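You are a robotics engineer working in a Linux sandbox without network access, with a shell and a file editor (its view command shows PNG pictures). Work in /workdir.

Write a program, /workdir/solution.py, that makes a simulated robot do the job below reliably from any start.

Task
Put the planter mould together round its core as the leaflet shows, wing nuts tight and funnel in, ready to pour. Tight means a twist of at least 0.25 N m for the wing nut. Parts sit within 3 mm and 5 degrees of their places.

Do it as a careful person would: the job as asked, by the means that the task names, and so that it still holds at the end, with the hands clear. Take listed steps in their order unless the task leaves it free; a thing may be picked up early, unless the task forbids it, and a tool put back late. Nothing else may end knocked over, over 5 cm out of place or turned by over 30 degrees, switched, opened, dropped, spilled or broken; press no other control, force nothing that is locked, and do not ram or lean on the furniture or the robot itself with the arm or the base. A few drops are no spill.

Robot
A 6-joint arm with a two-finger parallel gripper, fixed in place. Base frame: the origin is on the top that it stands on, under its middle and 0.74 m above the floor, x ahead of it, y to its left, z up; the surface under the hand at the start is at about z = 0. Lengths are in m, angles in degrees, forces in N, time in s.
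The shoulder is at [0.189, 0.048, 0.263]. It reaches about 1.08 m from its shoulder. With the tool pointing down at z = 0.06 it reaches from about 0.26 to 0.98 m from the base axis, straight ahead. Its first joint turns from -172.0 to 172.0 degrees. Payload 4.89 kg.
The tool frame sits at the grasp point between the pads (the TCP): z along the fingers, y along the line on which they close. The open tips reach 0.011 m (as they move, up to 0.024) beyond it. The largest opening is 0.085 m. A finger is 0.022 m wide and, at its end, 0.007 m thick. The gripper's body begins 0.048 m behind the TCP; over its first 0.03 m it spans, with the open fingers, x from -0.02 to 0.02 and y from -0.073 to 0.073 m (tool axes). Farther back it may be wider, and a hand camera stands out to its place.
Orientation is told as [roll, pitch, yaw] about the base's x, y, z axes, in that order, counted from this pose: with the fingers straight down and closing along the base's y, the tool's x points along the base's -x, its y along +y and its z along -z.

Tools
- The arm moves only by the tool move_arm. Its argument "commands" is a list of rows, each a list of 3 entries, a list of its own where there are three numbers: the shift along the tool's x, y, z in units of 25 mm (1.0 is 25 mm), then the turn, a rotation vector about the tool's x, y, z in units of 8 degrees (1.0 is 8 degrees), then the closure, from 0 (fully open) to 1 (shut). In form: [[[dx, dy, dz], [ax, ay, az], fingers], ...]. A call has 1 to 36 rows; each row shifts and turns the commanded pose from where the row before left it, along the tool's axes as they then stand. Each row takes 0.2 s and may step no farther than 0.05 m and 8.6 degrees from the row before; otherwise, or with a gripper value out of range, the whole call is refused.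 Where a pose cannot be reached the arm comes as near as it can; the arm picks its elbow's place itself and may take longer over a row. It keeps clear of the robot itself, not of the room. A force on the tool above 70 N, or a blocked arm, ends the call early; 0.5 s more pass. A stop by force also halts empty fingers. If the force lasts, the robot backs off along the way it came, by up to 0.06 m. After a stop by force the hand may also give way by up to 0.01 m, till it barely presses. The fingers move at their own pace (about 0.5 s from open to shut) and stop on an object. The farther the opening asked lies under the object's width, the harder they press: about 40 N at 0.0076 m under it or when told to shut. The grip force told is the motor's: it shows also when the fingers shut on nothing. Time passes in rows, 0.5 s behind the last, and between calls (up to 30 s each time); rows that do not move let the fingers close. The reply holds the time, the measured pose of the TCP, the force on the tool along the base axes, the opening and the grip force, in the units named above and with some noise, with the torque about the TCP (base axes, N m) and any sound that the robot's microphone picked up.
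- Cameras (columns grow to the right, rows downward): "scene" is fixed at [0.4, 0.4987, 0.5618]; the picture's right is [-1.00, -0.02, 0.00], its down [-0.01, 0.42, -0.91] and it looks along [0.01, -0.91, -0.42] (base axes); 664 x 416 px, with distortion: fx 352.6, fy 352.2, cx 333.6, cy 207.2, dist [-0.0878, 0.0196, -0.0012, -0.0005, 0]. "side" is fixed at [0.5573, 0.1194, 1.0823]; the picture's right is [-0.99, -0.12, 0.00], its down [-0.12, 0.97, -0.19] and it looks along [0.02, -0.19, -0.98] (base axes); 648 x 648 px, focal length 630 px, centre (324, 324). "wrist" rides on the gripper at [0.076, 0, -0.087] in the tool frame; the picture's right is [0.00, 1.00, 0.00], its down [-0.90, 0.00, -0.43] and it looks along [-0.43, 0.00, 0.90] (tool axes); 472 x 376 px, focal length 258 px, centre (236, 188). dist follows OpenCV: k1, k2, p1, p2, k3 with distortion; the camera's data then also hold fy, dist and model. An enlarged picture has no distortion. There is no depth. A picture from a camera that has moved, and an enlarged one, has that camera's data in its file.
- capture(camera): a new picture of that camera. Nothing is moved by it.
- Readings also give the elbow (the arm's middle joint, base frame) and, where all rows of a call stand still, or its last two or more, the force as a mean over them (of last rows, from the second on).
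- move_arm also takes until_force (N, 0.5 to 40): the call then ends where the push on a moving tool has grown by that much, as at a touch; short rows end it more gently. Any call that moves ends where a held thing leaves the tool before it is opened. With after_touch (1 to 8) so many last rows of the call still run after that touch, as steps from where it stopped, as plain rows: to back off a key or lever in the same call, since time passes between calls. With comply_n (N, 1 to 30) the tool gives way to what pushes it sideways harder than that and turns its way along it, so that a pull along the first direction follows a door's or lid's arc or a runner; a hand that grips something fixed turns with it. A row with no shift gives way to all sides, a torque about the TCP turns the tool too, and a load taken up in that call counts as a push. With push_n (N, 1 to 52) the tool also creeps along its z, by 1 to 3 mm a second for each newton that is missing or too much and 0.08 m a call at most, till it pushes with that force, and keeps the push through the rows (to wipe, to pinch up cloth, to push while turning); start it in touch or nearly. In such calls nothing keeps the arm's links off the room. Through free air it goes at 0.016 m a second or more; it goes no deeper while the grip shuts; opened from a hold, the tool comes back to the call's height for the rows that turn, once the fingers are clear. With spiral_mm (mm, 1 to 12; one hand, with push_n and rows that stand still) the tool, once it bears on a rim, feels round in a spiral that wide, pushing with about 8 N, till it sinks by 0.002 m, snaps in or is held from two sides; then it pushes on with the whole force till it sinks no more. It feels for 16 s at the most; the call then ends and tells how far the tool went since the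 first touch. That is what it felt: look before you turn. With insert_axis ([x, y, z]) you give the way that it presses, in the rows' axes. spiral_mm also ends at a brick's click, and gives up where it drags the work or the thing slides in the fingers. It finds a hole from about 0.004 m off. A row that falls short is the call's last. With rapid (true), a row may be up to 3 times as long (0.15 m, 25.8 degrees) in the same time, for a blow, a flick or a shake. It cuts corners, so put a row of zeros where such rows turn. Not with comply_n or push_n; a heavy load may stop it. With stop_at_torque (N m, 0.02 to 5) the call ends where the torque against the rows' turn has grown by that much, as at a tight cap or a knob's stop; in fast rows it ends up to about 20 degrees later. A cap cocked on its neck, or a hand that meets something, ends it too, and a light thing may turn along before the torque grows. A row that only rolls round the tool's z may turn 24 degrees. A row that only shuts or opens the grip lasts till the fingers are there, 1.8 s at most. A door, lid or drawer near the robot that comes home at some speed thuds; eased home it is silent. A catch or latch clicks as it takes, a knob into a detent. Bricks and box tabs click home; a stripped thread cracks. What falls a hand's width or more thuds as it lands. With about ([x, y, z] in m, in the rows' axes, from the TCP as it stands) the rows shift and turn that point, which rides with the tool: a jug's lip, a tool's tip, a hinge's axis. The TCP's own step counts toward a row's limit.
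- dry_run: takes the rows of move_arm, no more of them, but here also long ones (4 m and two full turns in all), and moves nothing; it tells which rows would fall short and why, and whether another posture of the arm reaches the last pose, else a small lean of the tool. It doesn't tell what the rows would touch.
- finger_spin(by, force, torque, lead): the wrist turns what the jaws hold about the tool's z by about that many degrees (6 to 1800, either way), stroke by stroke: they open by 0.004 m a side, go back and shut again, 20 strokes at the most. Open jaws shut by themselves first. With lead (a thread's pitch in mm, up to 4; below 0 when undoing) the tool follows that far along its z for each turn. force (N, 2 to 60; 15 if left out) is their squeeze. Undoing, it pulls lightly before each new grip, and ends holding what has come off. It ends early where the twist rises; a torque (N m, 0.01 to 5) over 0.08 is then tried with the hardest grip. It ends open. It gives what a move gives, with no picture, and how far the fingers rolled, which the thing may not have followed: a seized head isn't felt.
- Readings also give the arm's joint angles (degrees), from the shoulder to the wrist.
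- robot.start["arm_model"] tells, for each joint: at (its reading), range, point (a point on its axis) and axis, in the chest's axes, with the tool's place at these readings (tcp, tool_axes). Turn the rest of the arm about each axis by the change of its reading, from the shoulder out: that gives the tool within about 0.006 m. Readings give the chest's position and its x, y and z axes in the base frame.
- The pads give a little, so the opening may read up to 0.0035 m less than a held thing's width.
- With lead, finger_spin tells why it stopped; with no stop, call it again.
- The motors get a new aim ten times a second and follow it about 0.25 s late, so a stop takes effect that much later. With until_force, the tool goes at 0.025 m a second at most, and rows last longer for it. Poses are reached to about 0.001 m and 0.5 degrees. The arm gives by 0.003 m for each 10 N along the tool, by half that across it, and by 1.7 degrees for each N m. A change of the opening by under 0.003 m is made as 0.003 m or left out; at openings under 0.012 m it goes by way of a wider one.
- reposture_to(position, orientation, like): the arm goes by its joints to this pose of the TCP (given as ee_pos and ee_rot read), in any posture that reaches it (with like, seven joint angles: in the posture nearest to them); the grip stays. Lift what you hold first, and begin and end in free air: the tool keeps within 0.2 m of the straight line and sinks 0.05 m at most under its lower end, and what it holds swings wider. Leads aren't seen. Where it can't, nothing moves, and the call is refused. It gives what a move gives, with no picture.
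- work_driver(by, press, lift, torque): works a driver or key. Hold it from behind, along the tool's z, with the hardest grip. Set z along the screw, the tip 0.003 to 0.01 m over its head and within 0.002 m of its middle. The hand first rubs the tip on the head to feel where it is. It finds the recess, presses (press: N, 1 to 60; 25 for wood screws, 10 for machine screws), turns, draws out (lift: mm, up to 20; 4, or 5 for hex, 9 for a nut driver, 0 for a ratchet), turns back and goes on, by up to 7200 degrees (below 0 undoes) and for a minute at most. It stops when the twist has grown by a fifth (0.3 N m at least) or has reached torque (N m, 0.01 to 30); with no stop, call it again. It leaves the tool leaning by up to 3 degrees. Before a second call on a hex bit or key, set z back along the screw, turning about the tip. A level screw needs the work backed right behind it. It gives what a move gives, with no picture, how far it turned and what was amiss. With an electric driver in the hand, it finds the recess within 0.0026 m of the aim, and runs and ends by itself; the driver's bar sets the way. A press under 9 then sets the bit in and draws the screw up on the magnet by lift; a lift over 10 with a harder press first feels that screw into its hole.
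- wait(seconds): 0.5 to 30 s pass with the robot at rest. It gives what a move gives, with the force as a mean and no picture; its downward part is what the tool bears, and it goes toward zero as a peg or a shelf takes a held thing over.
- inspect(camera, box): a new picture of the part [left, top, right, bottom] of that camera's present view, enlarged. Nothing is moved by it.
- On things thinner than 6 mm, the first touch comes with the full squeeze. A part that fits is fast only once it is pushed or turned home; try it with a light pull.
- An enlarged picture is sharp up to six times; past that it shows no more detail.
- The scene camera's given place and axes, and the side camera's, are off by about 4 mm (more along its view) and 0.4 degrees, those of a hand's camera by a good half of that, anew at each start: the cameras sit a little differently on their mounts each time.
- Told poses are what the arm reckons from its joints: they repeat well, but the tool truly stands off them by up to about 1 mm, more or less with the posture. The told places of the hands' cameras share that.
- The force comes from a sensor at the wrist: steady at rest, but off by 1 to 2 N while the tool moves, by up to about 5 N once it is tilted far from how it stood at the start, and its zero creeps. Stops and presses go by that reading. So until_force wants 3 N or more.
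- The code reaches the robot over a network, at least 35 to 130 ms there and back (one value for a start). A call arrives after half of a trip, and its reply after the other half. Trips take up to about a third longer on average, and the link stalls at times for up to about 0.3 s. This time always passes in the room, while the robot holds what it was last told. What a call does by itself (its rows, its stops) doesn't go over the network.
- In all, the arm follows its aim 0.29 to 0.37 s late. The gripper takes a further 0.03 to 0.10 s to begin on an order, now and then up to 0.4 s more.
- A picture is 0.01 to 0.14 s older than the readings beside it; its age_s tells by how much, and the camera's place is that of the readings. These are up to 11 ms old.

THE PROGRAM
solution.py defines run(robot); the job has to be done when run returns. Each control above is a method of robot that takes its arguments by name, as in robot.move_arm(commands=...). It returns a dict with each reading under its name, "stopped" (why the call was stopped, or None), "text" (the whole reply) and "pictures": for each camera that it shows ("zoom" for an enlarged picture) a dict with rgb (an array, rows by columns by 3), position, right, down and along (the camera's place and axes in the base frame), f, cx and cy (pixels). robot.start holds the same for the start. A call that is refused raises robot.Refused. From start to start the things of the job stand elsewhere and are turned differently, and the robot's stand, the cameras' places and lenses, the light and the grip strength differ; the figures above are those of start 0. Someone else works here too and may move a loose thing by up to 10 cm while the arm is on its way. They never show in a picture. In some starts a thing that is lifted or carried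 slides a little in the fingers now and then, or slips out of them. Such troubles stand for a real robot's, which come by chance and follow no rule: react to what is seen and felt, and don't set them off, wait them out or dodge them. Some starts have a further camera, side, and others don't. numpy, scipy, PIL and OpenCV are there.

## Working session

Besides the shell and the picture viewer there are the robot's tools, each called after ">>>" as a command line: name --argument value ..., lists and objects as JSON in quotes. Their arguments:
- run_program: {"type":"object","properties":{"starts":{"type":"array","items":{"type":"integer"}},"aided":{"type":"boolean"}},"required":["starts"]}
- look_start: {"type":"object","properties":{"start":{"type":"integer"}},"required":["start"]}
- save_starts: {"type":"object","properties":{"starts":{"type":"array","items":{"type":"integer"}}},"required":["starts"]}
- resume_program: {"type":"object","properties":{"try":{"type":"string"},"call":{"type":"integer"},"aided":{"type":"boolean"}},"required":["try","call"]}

Start 0 reads:
time_s: 0.0
ee_pos: [0.3342, -0.352, 0.3276]
ee_rot: [-0.1, 0.0, 0.1]
ft_force: [0.0, 0.0, 0.0]
torque: [0.0, 0.0, 0.0]
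width: 0.0853
grip_force: 0.1
joint angles: [-69.5, -6.6, 0.0, 113.8, 107.2, 90.1, -69.6]
elbow: [0.0491, 0.0479, 0.6851]
chest position: [0.0002, 0.0001, 0.263]
chest axes: [[1.0, -0.0002, 0.0], [0.0002, 1.0, 0.0], [0.0, 0.0, 1.0]]
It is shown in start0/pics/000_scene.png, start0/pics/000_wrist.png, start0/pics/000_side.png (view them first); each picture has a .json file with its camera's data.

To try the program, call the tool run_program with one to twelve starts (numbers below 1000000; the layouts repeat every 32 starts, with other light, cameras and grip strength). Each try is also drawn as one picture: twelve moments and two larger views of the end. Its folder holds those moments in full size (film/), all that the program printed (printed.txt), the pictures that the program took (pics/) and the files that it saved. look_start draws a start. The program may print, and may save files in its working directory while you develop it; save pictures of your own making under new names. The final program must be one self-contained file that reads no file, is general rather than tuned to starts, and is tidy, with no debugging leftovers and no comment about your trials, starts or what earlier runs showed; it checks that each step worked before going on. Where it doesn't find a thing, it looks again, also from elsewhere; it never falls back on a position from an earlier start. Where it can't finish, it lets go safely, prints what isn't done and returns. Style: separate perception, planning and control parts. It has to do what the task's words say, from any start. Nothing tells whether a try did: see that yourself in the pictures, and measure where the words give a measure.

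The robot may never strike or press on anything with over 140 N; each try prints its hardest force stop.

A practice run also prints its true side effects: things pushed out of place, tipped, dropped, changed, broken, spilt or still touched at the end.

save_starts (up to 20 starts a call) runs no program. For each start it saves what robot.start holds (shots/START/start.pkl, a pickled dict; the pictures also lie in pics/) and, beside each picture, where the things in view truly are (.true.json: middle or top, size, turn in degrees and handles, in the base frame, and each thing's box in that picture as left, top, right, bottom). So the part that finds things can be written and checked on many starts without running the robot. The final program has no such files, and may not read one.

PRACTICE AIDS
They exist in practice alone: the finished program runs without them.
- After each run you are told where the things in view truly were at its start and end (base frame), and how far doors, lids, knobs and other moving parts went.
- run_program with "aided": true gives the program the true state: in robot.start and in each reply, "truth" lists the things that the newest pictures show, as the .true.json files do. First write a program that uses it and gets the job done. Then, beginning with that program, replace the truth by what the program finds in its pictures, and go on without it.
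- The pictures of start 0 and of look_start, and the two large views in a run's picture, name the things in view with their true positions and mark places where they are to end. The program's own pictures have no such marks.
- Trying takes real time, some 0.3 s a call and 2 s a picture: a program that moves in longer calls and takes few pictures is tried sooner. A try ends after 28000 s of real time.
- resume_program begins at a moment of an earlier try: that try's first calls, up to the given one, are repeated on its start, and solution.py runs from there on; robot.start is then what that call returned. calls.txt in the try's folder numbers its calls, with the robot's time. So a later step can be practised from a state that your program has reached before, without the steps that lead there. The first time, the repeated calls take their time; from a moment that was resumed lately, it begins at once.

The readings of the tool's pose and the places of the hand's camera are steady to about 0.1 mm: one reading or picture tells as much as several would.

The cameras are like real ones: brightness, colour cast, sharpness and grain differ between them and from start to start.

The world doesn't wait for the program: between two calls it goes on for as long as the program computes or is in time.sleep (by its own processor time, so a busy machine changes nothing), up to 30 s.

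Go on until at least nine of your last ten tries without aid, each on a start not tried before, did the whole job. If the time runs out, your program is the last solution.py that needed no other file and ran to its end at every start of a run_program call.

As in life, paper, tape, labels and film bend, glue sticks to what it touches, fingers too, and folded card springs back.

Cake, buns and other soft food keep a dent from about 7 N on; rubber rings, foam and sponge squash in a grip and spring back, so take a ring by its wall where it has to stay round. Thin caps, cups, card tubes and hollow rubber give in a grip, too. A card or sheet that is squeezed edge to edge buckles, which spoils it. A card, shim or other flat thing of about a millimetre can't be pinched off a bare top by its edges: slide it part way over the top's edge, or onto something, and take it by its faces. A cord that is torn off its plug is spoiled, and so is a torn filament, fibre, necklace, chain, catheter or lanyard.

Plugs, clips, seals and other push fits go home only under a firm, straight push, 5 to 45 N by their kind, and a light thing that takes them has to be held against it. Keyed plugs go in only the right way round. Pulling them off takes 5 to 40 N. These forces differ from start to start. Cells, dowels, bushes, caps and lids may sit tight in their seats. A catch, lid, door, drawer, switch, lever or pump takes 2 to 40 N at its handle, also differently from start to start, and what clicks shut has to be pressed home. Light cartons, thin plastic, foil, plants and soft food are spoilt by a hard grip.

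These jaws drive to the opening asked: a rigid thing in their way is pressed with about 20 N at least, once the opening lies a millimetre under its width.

```bash
cd /workdir; ls -laR . | head -50; for f in start0/pics/*.json; do echo $f; cat $f; echo; done; nproc; python3 -V; pip list 2>/dev/null
```

```text
.:
total 16
drwxr-xr-x  4 agent agent 4096 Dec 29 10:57 .
drwxr-xr-x 22 root  root  4096 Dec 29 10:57 ..
drwxr-xr-x  2 agent agent 4096 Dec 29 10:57 pics
drwxr-xr-x  3 agent agent 4096 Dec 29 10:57 start0

./pics:
total 8
drwxr-xr-x 2 agent agent 4096 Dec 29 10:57 .
drwxr-xr-x 4 agent agent 4096 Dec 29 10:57 ..

./start0:
total 12
drwxr-xr-x 3 agent agent 4096 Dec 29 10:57 .
drwxr-xr-x 4 agent agent 4096 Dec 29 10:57 ..
drwxr-xr-x 2 agent agent 4096 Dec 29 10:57 pics

./start0/pics:
total 1200
drwxr-xr-x 2 agent agent   4096 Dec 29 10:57 .
drwxr-xr-x 3 agent agent   4096 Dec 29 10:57 ..
-rw-r--r-- 1 agent agent    276 Jan  1  1970 000_scene.json
-rw-r--r-- 1 agent agent 375298 Jan  1  1970 000_scene.png
-rw-r--r-- 1 agent agent    199 Jan  1  1970 000_side.json
-rw-r--r-- 1 agent agent 564364 Jan  1  1970 000_side.png
-rw-r--r-- 1 agent agent    196 Jan  1  1970 000_wrist.json
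-rw-r--r-- 1 agent agent 264489 Jan  1  1970 000_wrist.png
start0/pics/000_scene.json
{"position": [0.4, 0.4987, 0.5618], "right": [-0.9999, -0.0163, 0.0], "down": [-0.0068, 0.4188, -0.9081], "along": [0.0148, -0.9079, -0.4189], "f": 352.6, "cx": 333.6, "cy": 207.2, "fy": 352.2, "dist": [-0.0878, 0.0196, -0.0012, -0.0005, 0], "model": "radial", "age_s": 0.027}
start0/pics/000_side.json
{"position": [0.5573, 0.1194, 1.0823], "right": [-0.9923, -0.1239, 0.0], "down": [-0.1215, 0.9737, -0.1929], "along": [0.0239, -0.1914, -0.9812], "f": 630.4, "cx": 324.0, "cy": 324.0, "age_s": 0.047}
start0/pics/000_wrist.json
{"position": [0.2586, -0.3529, 0.414], "right": [-0.0036, 1.0, -0.0005], "down": [0.9033, 0.0035, 0.4291], "along": [0.4291, 0.0011, -0.9033], "f": 257.8, "cx": 236.0, "cy": 188.0, "age_s": 0.051}
2
Python 3.13.15
```

View /workdir/start0/pics/000_scene.png

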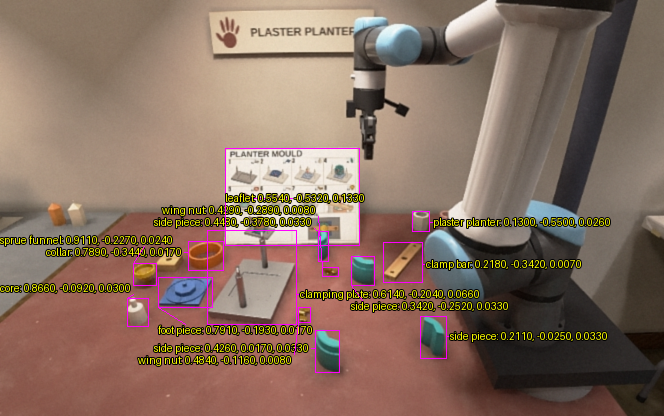

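View /workdir/start0/pics/000_wrist.png

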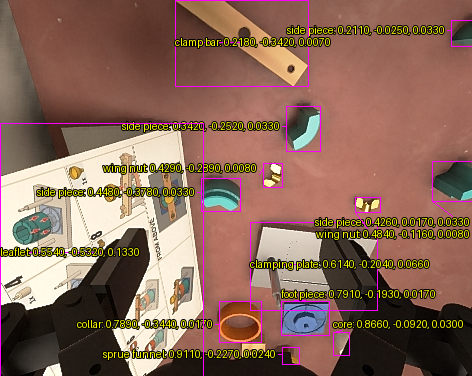

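View /workdir/start0/pics/000_side.png

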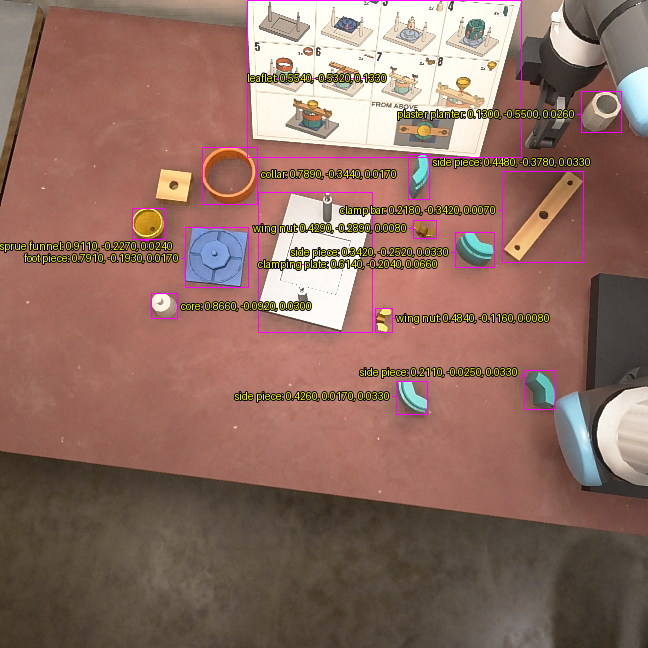

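>>> save_starts --starts '[0,1,2,3,4,5,6,7,8,9,10,11,12,13,14,15,16,17,18,19]'

```text
shots/0: start.pkl, pics/000_scene.true.json, pics/000_wrist.true.json, pics/000_side.true.json
shots/1: start.pkl, pics/000_scene.true.json, pics/000_wrist.true.json, pics/000_side.true.json
shots/2: start.pkl, pics/000_scene.true.json, pics/000_wrist.true.json, pics/000_side.true.json
shots/3: start.pkl, pics/000_scene.true.json, pics/000_wrist.true.json, pics/000_side.true.json
shots/4: start.pkl, pics/000_scene.true.json, pics/000_wrist.true.json, pics/000_side.true.json
shots/5: start.pkl, pics/000_scene.true.json, pics/000_wrist.true.json, pics/000_side.true.json
shots/6: start.pkl, pics/000_scene.true.json, pics/000_wrist.true.json, pics/000_side.true.json
shots/7: start.pkl, pics/000_scene.true.json, pics/000_wrist.true.json, pics/000_side.true.json
shots/8: start.pkl, pics/000_scene.true.json, pics/000_wrist.true.json, pics/000_side.true.json
shots/9: start.pkl, pics/000_scene.true.json, pics/000_wrist.true.json, pics/000_side.true.json
shots/10: start.pkl, pics/000_scene.true.json, pics/000_wrist.true.json, pics/000_side.true.json
shots/11: start.pkl, pics/000_scene.true.json, pics/000_wrist.true.json, pics/000_side.true.json
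shots/12: start.pkl, pics/000_scene.true.json, pics/000_wrist.true.json, pics/000_side.true.json
shots/13: start.pkl, pics/000_scene.true.json, pics/000_wrist.true.json, pics/000_side.true.json
shots/14: start.pkl, pics/000_scene.true.json, pics/000_wrist.true.json, pics/000_side.true.json
shots/15: start.pkl, pics/000_scene.true.json, pics/000_wrist.true.json, pics/000_side.true.json
shots/16: start.pkl, pics/000_scene.true.json, pics/000_wrist.true.json, pics/000_side.true.json
shots/17: start.pkl, pics/000_scene.true.json, pics/000_wrist.true.json, pics/000_side.true.json
shots/18: start.pkl, pics/000_scene.true.json, pics/000_wrist.true.json, pics/000_side.true.json
shots/19: start.pkl, pics/000_scene.true.json, pics/000_wrist.true.json, pics/000_side.true.json
```

```bash
cd /workdir; ls -R shots | head -40; cat shots/0/pics/*side*.true.json; python3 -c "
import pickle
s=pickle.load(open('shots/0/start.pkl','rb'))
for k,v in s.items():
    if k!='pictures': print(k,v)
for k,v in s['pictures'].items():
    print(k,{a:(b if a!='rgb' else b.shape) for a,b in v.items()})
"; python3 -c "
import cv2,scipy,numpy,PIL;print(cv2.__version__,scipy.__version__,numpy.__version__,PIL.__version__)"; free -g; which gcc g++; python3 -c "import matplotlib"
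```

```text
shots:
0
1
10
11
12
13
14
15
16
17
18
19
2
3
4
5
6
7
8
9

shots/0:
pics
start.pkl

shots/0/pics:
000_scene.json
000_scene.png
000_scene.true.json
000_side.json
000_side.png
000_side.true.json
000_wrist.json
000_wrist.png
000_wrist.true.json

shots/1:
pics
start.pkl
{"time_s": 0.0, "things": [{"name": "clamping plate", "centre": [0.614, -0.204, 0.066], "size": [0.22, 0.15, 0.133], "yaw": 82.0, "tilt": 0, "foot_top_z": [0.0, 0.133], "box": [258, 192, 372, 332]}, {"name": "foot piece", "centre": [0.791, -0.193, 0.017], "size": [0.1, 0.1, 0.033], "yaw": -179.0, "tilt": 0, "foot_top_z": [0.0, 0.033], "box": [185, 227, 248, 287]}, {"name": "core", "centre": [0.866, -0.092, 0.03], "size": [0.038, 0.038, 0.06], "yaw": -7.0, "tilt": 0, "foot_top_z": [0.0, 0.06], "box": [151, 293, 177, 318]}, {"name": "side piece", "centre": [0.342, -0.252, 0.033], "size": [0.046, 0.046, 0.066], "yaw": 16.0, "tilt": 0, "foot_top_z": [0.0, 0.066], "box": [455, 232, 494, 267]}, {"name": "side piece", "centre": [0.211, -0.025, 0.033], "size": [0.046, 0.046, 0.066], "yaw": 162.0, "tilt": 0, "foot_top_z": [0.0, 0.066], "box": [524, 370, 555, 409]}, {"name": "side piece", "centre": [0.448, -0.378, 0.033], "size": [0.046, 0.046, 0.066], "yaw": 126.0, "tilt": 0, "foot_top_z": [0.0, 0.066], "box": [408, 154, 429, 199]}, {"name": "side piece", "centre": [0.426, 0.017, 0.033], "size": [0.046, 0.046, 0.066], "yaw": 2.0, "tilt": 0, "foot_top_z": [0.0, 0.066], "box": [396, 381, 427, 414]}, {"name": "collar", "centre": [0.789, -0.344, 0.017], "size": [0.096, 0.096, 0.034], "yaw": -177.0, "tilt": 0, "foot_top_z": [0.0, 0.034], "box": [202, 147, 257, 204]}, {"name": "clamp bar", "centre": [0.218, -0.342, 0.007], "size": [0.196, 0.034, 0.014], "yaw": 57.0, "tilt": 0, "foot_top_z": [0.0, 0.014], "box":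 [502, 171, 583, 262]}, {"name": "sprue funnel", "centre": [0.911, -0.227, 0.024], "size": [0.052, 0.052, 0.048], "yaw": 151.0, "tilt": 0, "foot_top_z": [0.0, 0.048], "box": [132, 208, 164, 239]}, {"name": "wing nut", "centre": [0.484, -0.116, 0.008], "size": [0.042, 0.019, 0.023], "yaw": -96.0, "tilt": 97, "foot_top_z": [-0.003, 0.019], "box": [375, 308, 392, 332]}, {"name": "wing nut", "centre": [0.429, -0.289, 0.008], "size": [0.042, 0.019, 0.023], "yaw": -22.0, "tilt": 97, "foot_top_z": [-0.003, 0.019], "box": [413, 220, 436, 238]}, {"name": "leaflet", "centre": [0.554, -0.532, 0.133], "size": [0.42, 0.193, 0.265], "yaw": -178.0, "tilt": 0, "foot_top_z": [0.0, 0.265], "box": [247, 0, 521, 157]}, {"name": "plaster planter", "centre": [0.13, -0.55, 0.026], "size": [0.054, 0.054, 0.052], "yaw": 180.0, "tilt": 0, "foot_top_z": [0.0, 0.052], "box": [581, 91, 621, 132]}]}stopped None
text time_s: 0.0
ee_pos: [0.3342, -0.352, 0.3276]
ee_rot: [-0.1, 0.0, 0.1]
ft_force: [0.0, 0.0, 0.0]
torque: [0.0, 0.0, 0.0]
width: 0.0853
grip_force: 0.1
joint angles: [-69.5, -6.6, 0.0, 113.8, 107.2, 90.1, -69.6]
elbow: [0.0491, 0.0479, 0.6851]
chest position: [0.0002, 0.0001, 0.263]
chest axes: [[1.0, -0.0002, 0.0], [0.0002, 1.0, 0.0], [0.0, 0.0, 1.0]]
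time_s 0.0
ee_pos [0.3342, -0.352, 0.3276]
ee_rot [-0.1, 0.0, 0.1]
ft_force [0.0, 0.0, 0.0]
torque [0.0, 0.0, 0.0]
width 0.0853
grip_force 0.1
joint angles [-69.5, -6.6, 0.0, 113.8, 107.2, 90.1, -69.6]
elbow [0.0491, 0.0479, 0.6851]
chest position [0.0002, 0.0001, 0.263]
chest axes [[1.0, -0.0002, 0.0], [0.0002, 1.0, 0.0], [0.0, 0.0, 1.0]]
arm_model {'at': [-69.49, -6.61, 0.0, 113.78, 107.22, 90.06, -69.61], 'range': [[-170.0, 170.0], [-95.0, 112.0], [0.0, 0.0], [2.0, 164.0], [-66.0, 273.0], [-170.0, 170.0], [-175.0, 175.0]], 'point': [[0.06, 0.0, 0.0], [0.1893, 0.0483, 0.0], [0.1893, 0.0483, 0.0], [0.0494, 0.0483, 0.4222], [0.1806, -0.3025, 0.3065], [0.2996, -0.258, 0.3065], [0.3346, -0.3518, 0.2065]], 'axis': [[0.0, 0.0, 1.0], [0.9366, 0.3504, 0.0], [0.0, 0.0, 0.0], [0.9366, 0.3504, 0.0], [-0.9366, -0.3504, 0.0], [-0.3504, 0.9366, -0.0009], [-0.0007, -0.0012, -1.0]], 'slides': [False, False, False, False, False, False, False], 'tcp': [0.3345, -0.352, 0.0645], 'tool_axes': [[-1.0, -0.002, 0.0007], [-0.002, 1.0, -0.0012], [-0.0007, -0.0012, -1.0]]}
scene {'position': array([0.4   , 0.4987, 0.5618]), 'right': array([-0.9999, -0.0163,  0.    ]), 'down': array([-0.0068,  0.4188, -0.9081]), 'along': array([ 0.0148, -0.9079, -0.4189]), 'f': 352.6, 'cx': 333.6, 'cy': 207.2, 'fy': 352.2, 'dist': array([-0.0878,  0.0196, -0.0012, -0.0005,  0.    ]), 'model': 'radial', 'age_s': 0.027, 'rgb': (416, 664, 3)}
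wrist {'position': array([ 0.2586, -0.3529,  0.414 ]), 'right': array([-3.6e-03,  1.0e+00, -5.0e-04]), 'down': array([0.9033, 0.0035, 0.4291]), 'along': array([ 0.4291,  0.0011, -0.9033]), 'f': 257.8, 'cx': 236.0, 'cy': 188.0, 'age_s': 0.051, 'rgb': (376, 472, 3)}
side {'position': array([0.5573, 0.1194, 1.0823]), 'right': array([-0.9923, -0.1239,  0.    ]), 'down': array([-0.1215,  0.9737, -0.1929]), 'along': array([ 0.0239, -0.1914, -0.9812]), 'f': 630.4, 'cx': 324.0, 'cy': 324.0, 'age_s': 0.047, 'rgb': (648, 648, 3)}
4.12.0 1.16.1 2.3.5 12.3.0
               total        used        free      shared  buff/cache   available
Mem:               3           0           3           0           0           3
Swap:              0           0           0which: no gcc in (/usr/local/sbin:/usr/local/bin:/usr/sbin:/usr/bin:/sbin:/bin)
which: no g++ in (/usr/local/sbin:/usr/local/bin:/usr/sbin:/usr/bin:/sbin:/bin)
Traceback (most recent call last):
  File "<string>", line 1, in <module>
    import matplotlib
ModuleNotFoundError: No module named 'matplotlib'
```

>>> save_starts --starts '[20,21,22,23,24,25,26,27,28,29,30,31]'

```text
shots/20: start.pkl, pics/000_scene.true.json, pics/000_wrist.true.json, pics/000_side.true.json
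shots/21: start.pkl, pics/000_scene.true.json, pics/000_wrist.true.json, pics/000_side.true.json
shots/22: start.pkl, pics/000_scene.true.json, pics/000_wrist.true.json, pics/000_side.true.json
shots/23: start.pkl, pics/000_scene.true.json, pics/000_wrist.true.json, pics/000_side.true.json
shots/24: start.pkl, pics/000_scene.true.json, pics/000_wrist.true.json, pics/000_side.true.json
shots/25: start.pkl, pics/000_scene.true.json, pics/000_wrist.true.json, pics/000_side.true.json
shots/26: start.pkl, pics/000_scene.true.json, pics/000_wrist.true.json, pics/000_side.true.json
shots/27: start.pkl, pics/000_scene.true.json, pics/000_wrist.true.json, pics/000_side.true.json
shots/28: start.pkl, pics/000_scene.true.json, pics/000_wrist.true.json, pics/000_side.true.json
shots/29: start.pkl, pics/000_scene.true.json, pics/000_wrist.true.json, pics/000_side.true.json
shots/30: start.pkl, pics/000_scene.true.json, pics/000_wrist.true.json, pics/000_side.true.json
shots/31: start.pkl, pics/000_scene.true.json, pics/000_wrist.true.json, pics/000_side.true.json
```

```bash
cd /workdir; cat > solution.py <<'E'
import numpy as np
from PIL import Image
def run(robot):
    print([m for m in dir(robot) if not m.startswith('_')])
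    boxes={'leaf':('scene',[220,140,366,250]),'leafa':('scene',[222,146,296,200]),'leaf_side':('side',[240,0,530,165]),
     'ls1':('side',[245,0,385,80]),'ls2':('side',[385,0,525,80]),'ls3':('side',[245,40,385,150]),'ls4':('side',[375,50,520,160]),
     'foot':('side',[180,215,260,295]),'fun':('side',[125,140,265,245]),'plate':('side',[250,185,400,340]),'s':('side',[400,145,500,275]),
     'sc1':('scene',[120,230,300,335]),'sc2':('scene',[295,225,455,380])}
    for k,(c,b) in boxes.items():
        r=robot.inspect(camera=c,box=b)
        p=r['pictures']['zoom']
        print(k,{a:(b if a!='rgb' else b.shape) for a,b in p.items()})
        Image.fromarray(p['rgb']).save('z_%s.png'%k)
    print(r['text'], r.keys())
E
```

```text
(no output)
```

>>> run_program --starts '[0]'

```text
start 0: the program ran to its end; ended at 4 s after 13 calls; force stops 0; side effects: none; picture: runs/003_start0/film.png
truly, at the start (base frame, m): clamping plate middle [0.614, -0.204, 0.066], turned 82.0 degrees; foot piece middle [0.791, -0.193, 0.017], turned -179.0 degrees; core middle [0.866, -0.092, 0.03], turned -7.0 degrees; side piece middle [0.342, -0.252, 0.033], turned 16.0 degrees; side piece middle [0.211, -0.025, 0.033], turned 162.0 degrees; side piece middle [0.448, -0.378, 0.033], turned 126.0 degrees; side piece middle [0.426, 0.017, 0.033], turned 2.0 degrees; collar middle [0.789, -0.344, 0.017], turned -177.0 degrees; clamp bar middle [0.218, -0.342, 0.007], turned 57.0 degrees; sprue funnel middle [0.911, -0.227, 0.024], turned 151.0 degrees; wing nut middle [0.484, -0.116, 0.008], turned -96.0 degrees; wing nut middle [0.429, -0.289, 0.008], turned -22.0 degrees; leaflet middle [0.554, -0.532, 0.133], turned -178.0 degrees; plaster planter middle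 [0.13, -0.55, 0.026], turned 180.0 degrees
truly, at the end (base frame, m): clamping plate middle [0.614, -0.204, 0.066], turned 82.0 degrees; foot piece middle [0.791, -0.193, 0.017], turned -179.0 degrees; core middle [0.866, -0.092, 0.03], turned -7.0 degrees; side piece middle [0.342, -0.252, 0.033], turned 16.0 degrees; side piece middle [0.211, -0.025, 0.033], turned 162.0 degrees; side piece middle [0.448, -0.378, 0.033], turned 126.0 degrees; side piece middle [0.426, 0.017, 0.033], turned 2.0 degrees; collar middle [0.789, -0.344, 0.017], turned -177.0 degrees; clamp bar middle [0.218, -0.342, 0.007], turned 57.0 degrees; sprue funnel middle [0.911, -0.227, 0.024], turned 151.0 degrees; wing nut middle [0.484, -0.116, 0.008], turned -96.0 degrees; wing nut middle [0.429, -0.289, 0.008], turned -22.0 degrees; leaflet middle [0.554, -0.532, 0.133], turned -178.0 degrees; plaster planter middle [0.13, -0.55, 0.026], turned 180.0 degrees
8, 3)}
ls2 {'position': array([0.5573, 0.1194, 1.0823]), 'right': array([-0.9923, -0.1239,  0.    ]), 'down': array([-0.1215,  0.9737, -0.1929]), 'along': array([ 0.0239, -0.1914, -0.9812]), 'f': 2918.0, 'cx': -282.3, 'cy': 1499.7, 'age_s': 0.047, 'rgb': (648, 648, 3)}
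ls3 {'position': array([0.5573, 0.1194, 1.0823]), 'right': array([-0.9923, -0.1239,  0.    ]), 'down': array([-0.1215,  0.9737, -0.1929]), 'along': array([ 0.0239, -0.1914, -0.9812]), 'f': 2918.0, 'cx': 365.7, 'cy': 1383.9, 'age_s': 0.023, 'rgb': (648, 648, 3)}
ls4 {'position': array([0.5573, 0.1194, 1.0823]), 'right': array([-0.9923, -0.1239,  0.    ]), 'down': array([-0.1215,  0.9737, -0.1929]), 'along': array([ 0.0239, -0.1914, -0.9812]), 'f': 2817.4, 'cx': -227.9, 'cy': 1302.7, 'age_s': 0.052, 'rgb': (648, 648, 3)}
foot {'position': array([0.5573, 0.1194, 1.0823]), 'right': array([-0.9923, -0.1239,  0.    ]), 'down': array([-0.1215,  0.9737, -0.1929]), 'along': array([ 0.0239, -0.1914, -0.9812]), 'f': 5106.5, 'cx': 1166.4, 'cy': 882.9, 'age_s': 0.024, 'rgb': (648, 648, 3)}
fun {'position': array([0.5573, 0.1194, 1.0823]), 'right': array([-0.9923, -0.1239,  0.    ]), 'down': array([-0.1215,  0.9737, -0.1929]), 'along': array([ 0.0239, -0.1914, -0.9812]), 'f': 2918.0, 'cx': 921.1, 'cy': 932.7, 'age_s': 0.03, 'rgb': (648, 648, 3)}
plate {'position': array([0.5573, 0.1194, 1.0823]), 'right': array([-0.9923, -0.1239,  0.    ]), 'down': array([-0.1215,  0.9737, -0.1929]), 'along': array([ 0.0239, -0.1914, -0.9812]), 'f': 2635.6, 'cx': 319.8, 'cy': 581.1, 'age_s': 0.035, 'rgb': (648, 648, 3)}
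s {'position': array([0.5573, 0.1194, 1.0823]), 'right': array([-0.9923, -0.1239,  0.    ]), 'down': array([-0.1215,  0.9737, -0.1929]), 'along': array([ 0.0239, -0.1914, -0.9812]), 'f': 3142.4, 'cx': -304.1, 'cy': 892.2, 'age_s': 0.051, 'rgb': (648, 648, 3)}
sc1 {'position': array([0.4   , 0.4987, 0.5618]), 'right': array([-0.9999, -0.0163,  0.    ]), 'down': array([-0.0068,  0.4188, -0.9081]), 'along': array([ 0.0148, -0.9079, -0.4189]), 'f': 1236.6, 'cx': 781.8, 'cy': -67.4, 'age_s': 0.037, 'rgb': (415, 664, 3)}
sc2 {'position': array([0.4   , 0.4987, 0.5618]), 'right': array([-0.9999, -0.0163,  0.    ]), 'down': array([-0.0068,  0.4188, -0.9081]), 'along': array([ 0.0148, -0.9079, -0.4189]), 'f': 908.1, 'cx': 221.1, 'cy': -46.1, 'age_s': 0.053, 'rgb': (415, 664, 3)}
2.58 times; it has an f, cx and cy of its own dict_keys(['stopped', 'text', '2.58 times; it has an f, cx and cy of its own', 'pictures'])
```

```bash
cd /workdir; ls -R runs/003_start0; head -c 1500 runs/003_start0/printed.txt; cat runs/003_start0/calls.txt
```

```text
runs/003_start0:
calls.txt
film
film.png
pics
printed.txt
solution.py
z_foot.png
z_fun.png
z_leaf.png
z_leaf_side.png
z_leafa.png
z_ls1.png
z_ls2.png
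z_ls3.png
z_ls4.png
z_plate.png
z_s.png
z_sc1.png
z_sc2.png

runs/003_start0/film:
00_0s.png
01_0s.png
02_0s.png
03_0s.png
04_0s.png
05_0s.png
06_4s.png
07_4s.png
08_4s.png
09_4s.png
10_4s.png
11_4s.png

runs/003_start0/pics:
000_scene.json
000_scene.png
000_side.json
000_side.png
000_wrist.json
000_wrist.png
001_zoom.json
001_zoom.png
002_zoom.json
002_zoom.png
003_zoom.json
003_zoom.png
004_zoom.json
004_zoom.png
005_zoom.json
005_zoom.png
006_zoom.json
006_zoom.png
007_zoom.json
007_zoom.png
008_zoom.json
008_zoom.png
009_zoom.json
009_zoom.png
010_zoom.json
010_zoom.png
011_zoom.json
011_zoom.png
012_zoom.json
012_zoom.png
013_zoom.json
013_zoom.png
['Refused', 'start']
leaf {'position': array([0.4   , 0.4987, 0.5618]), 'right': array([-0.9999, -0.0163,  0.    ]), 'down': array([-0.0068,  0.4188, -0.9081]), 'along': array([ 0.0148, -0.9079, -0.4189]), 'f': 1314.8, 'cx': 485.4, 'cy': 253.3, 'age_s': 0.04, 'rgb': (415, 664, 3)}
leafa {'position': array([0.4   , 0.4987, 0.5618]), 'right': array([-0.9999, -0.0163,  0.    ]), 'down': array([-0.0068,  0.4188, -0.9081]), 'along': array([ 0.0148, -0.9079, -0.4189]), 'f': 2676.8, 'cx': 902.9, 'cy': 469.7, 'age_s': 0.046, 'rgb': (415, 664, 3)}
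leaf_side {'position': array([0.5573, 0.1194, 1.0823]), 'right': array([-0.9923, -0.1239,  0.    ]), 'down': array([-0.1215,  0.9737, -0.1929]), 'along': array([ 0.0239, -0.1914, -0.9812]), 'f': 1408.7, 'cx': 187.7, 'cy': 724.0, 'age_s': 0.036, 'rgb': (648, 648, 3)}
ls1 {'position': array([0.5573, 0.1194, 1.0823]), 'right': array([-0.9923, -0.1239,  0.    ]), 'down': array([-0.1215,  0.9737, -0.1929]), 'along': array([ 0.0239, -0.1914, -0.9812]), 'f': 2918.0, 'cx': 365.7, 'cy': 1499.7, 'age_s': 0.021, 'rgb': (648, 648, 3)}
ls2 {'position': array([0.5573, 0.1194, 1.0823]), 'right': array([-0.9923, -0.1239,  0.    ]), 'down': array([-0.1215,  0.9737, -0.1929]), 'along': array([ 0.0239, -0.1914, -0.9812]), 'f': 2918.0, 'cx': -282.3, 'cy': 1499.7, 'age_s': 0.047, 'rgb': (648, 648, 3)}
ls3 {'position': array([0.5573, 0.1194, 1.0823]), 'right': array([-0.9923, -0.1239,  0.    ]), 'down': array([-0.1215,  0.9737, -0.1929]), 'along': array([ 0.0239,1 0.1 s inspect
2 0.3 s inspect
3 0.6 s inspect
4 0.9 s inspect
5 1.3 s inspect
6 1.6 s inspect
7 1.9 s inspect
8 2.2 s inspect
9 2.6 s inspect
10 2.9 s inspect
11 3.3 s inspect
12 3.6 s inspect
13 3.9 s inspect
```

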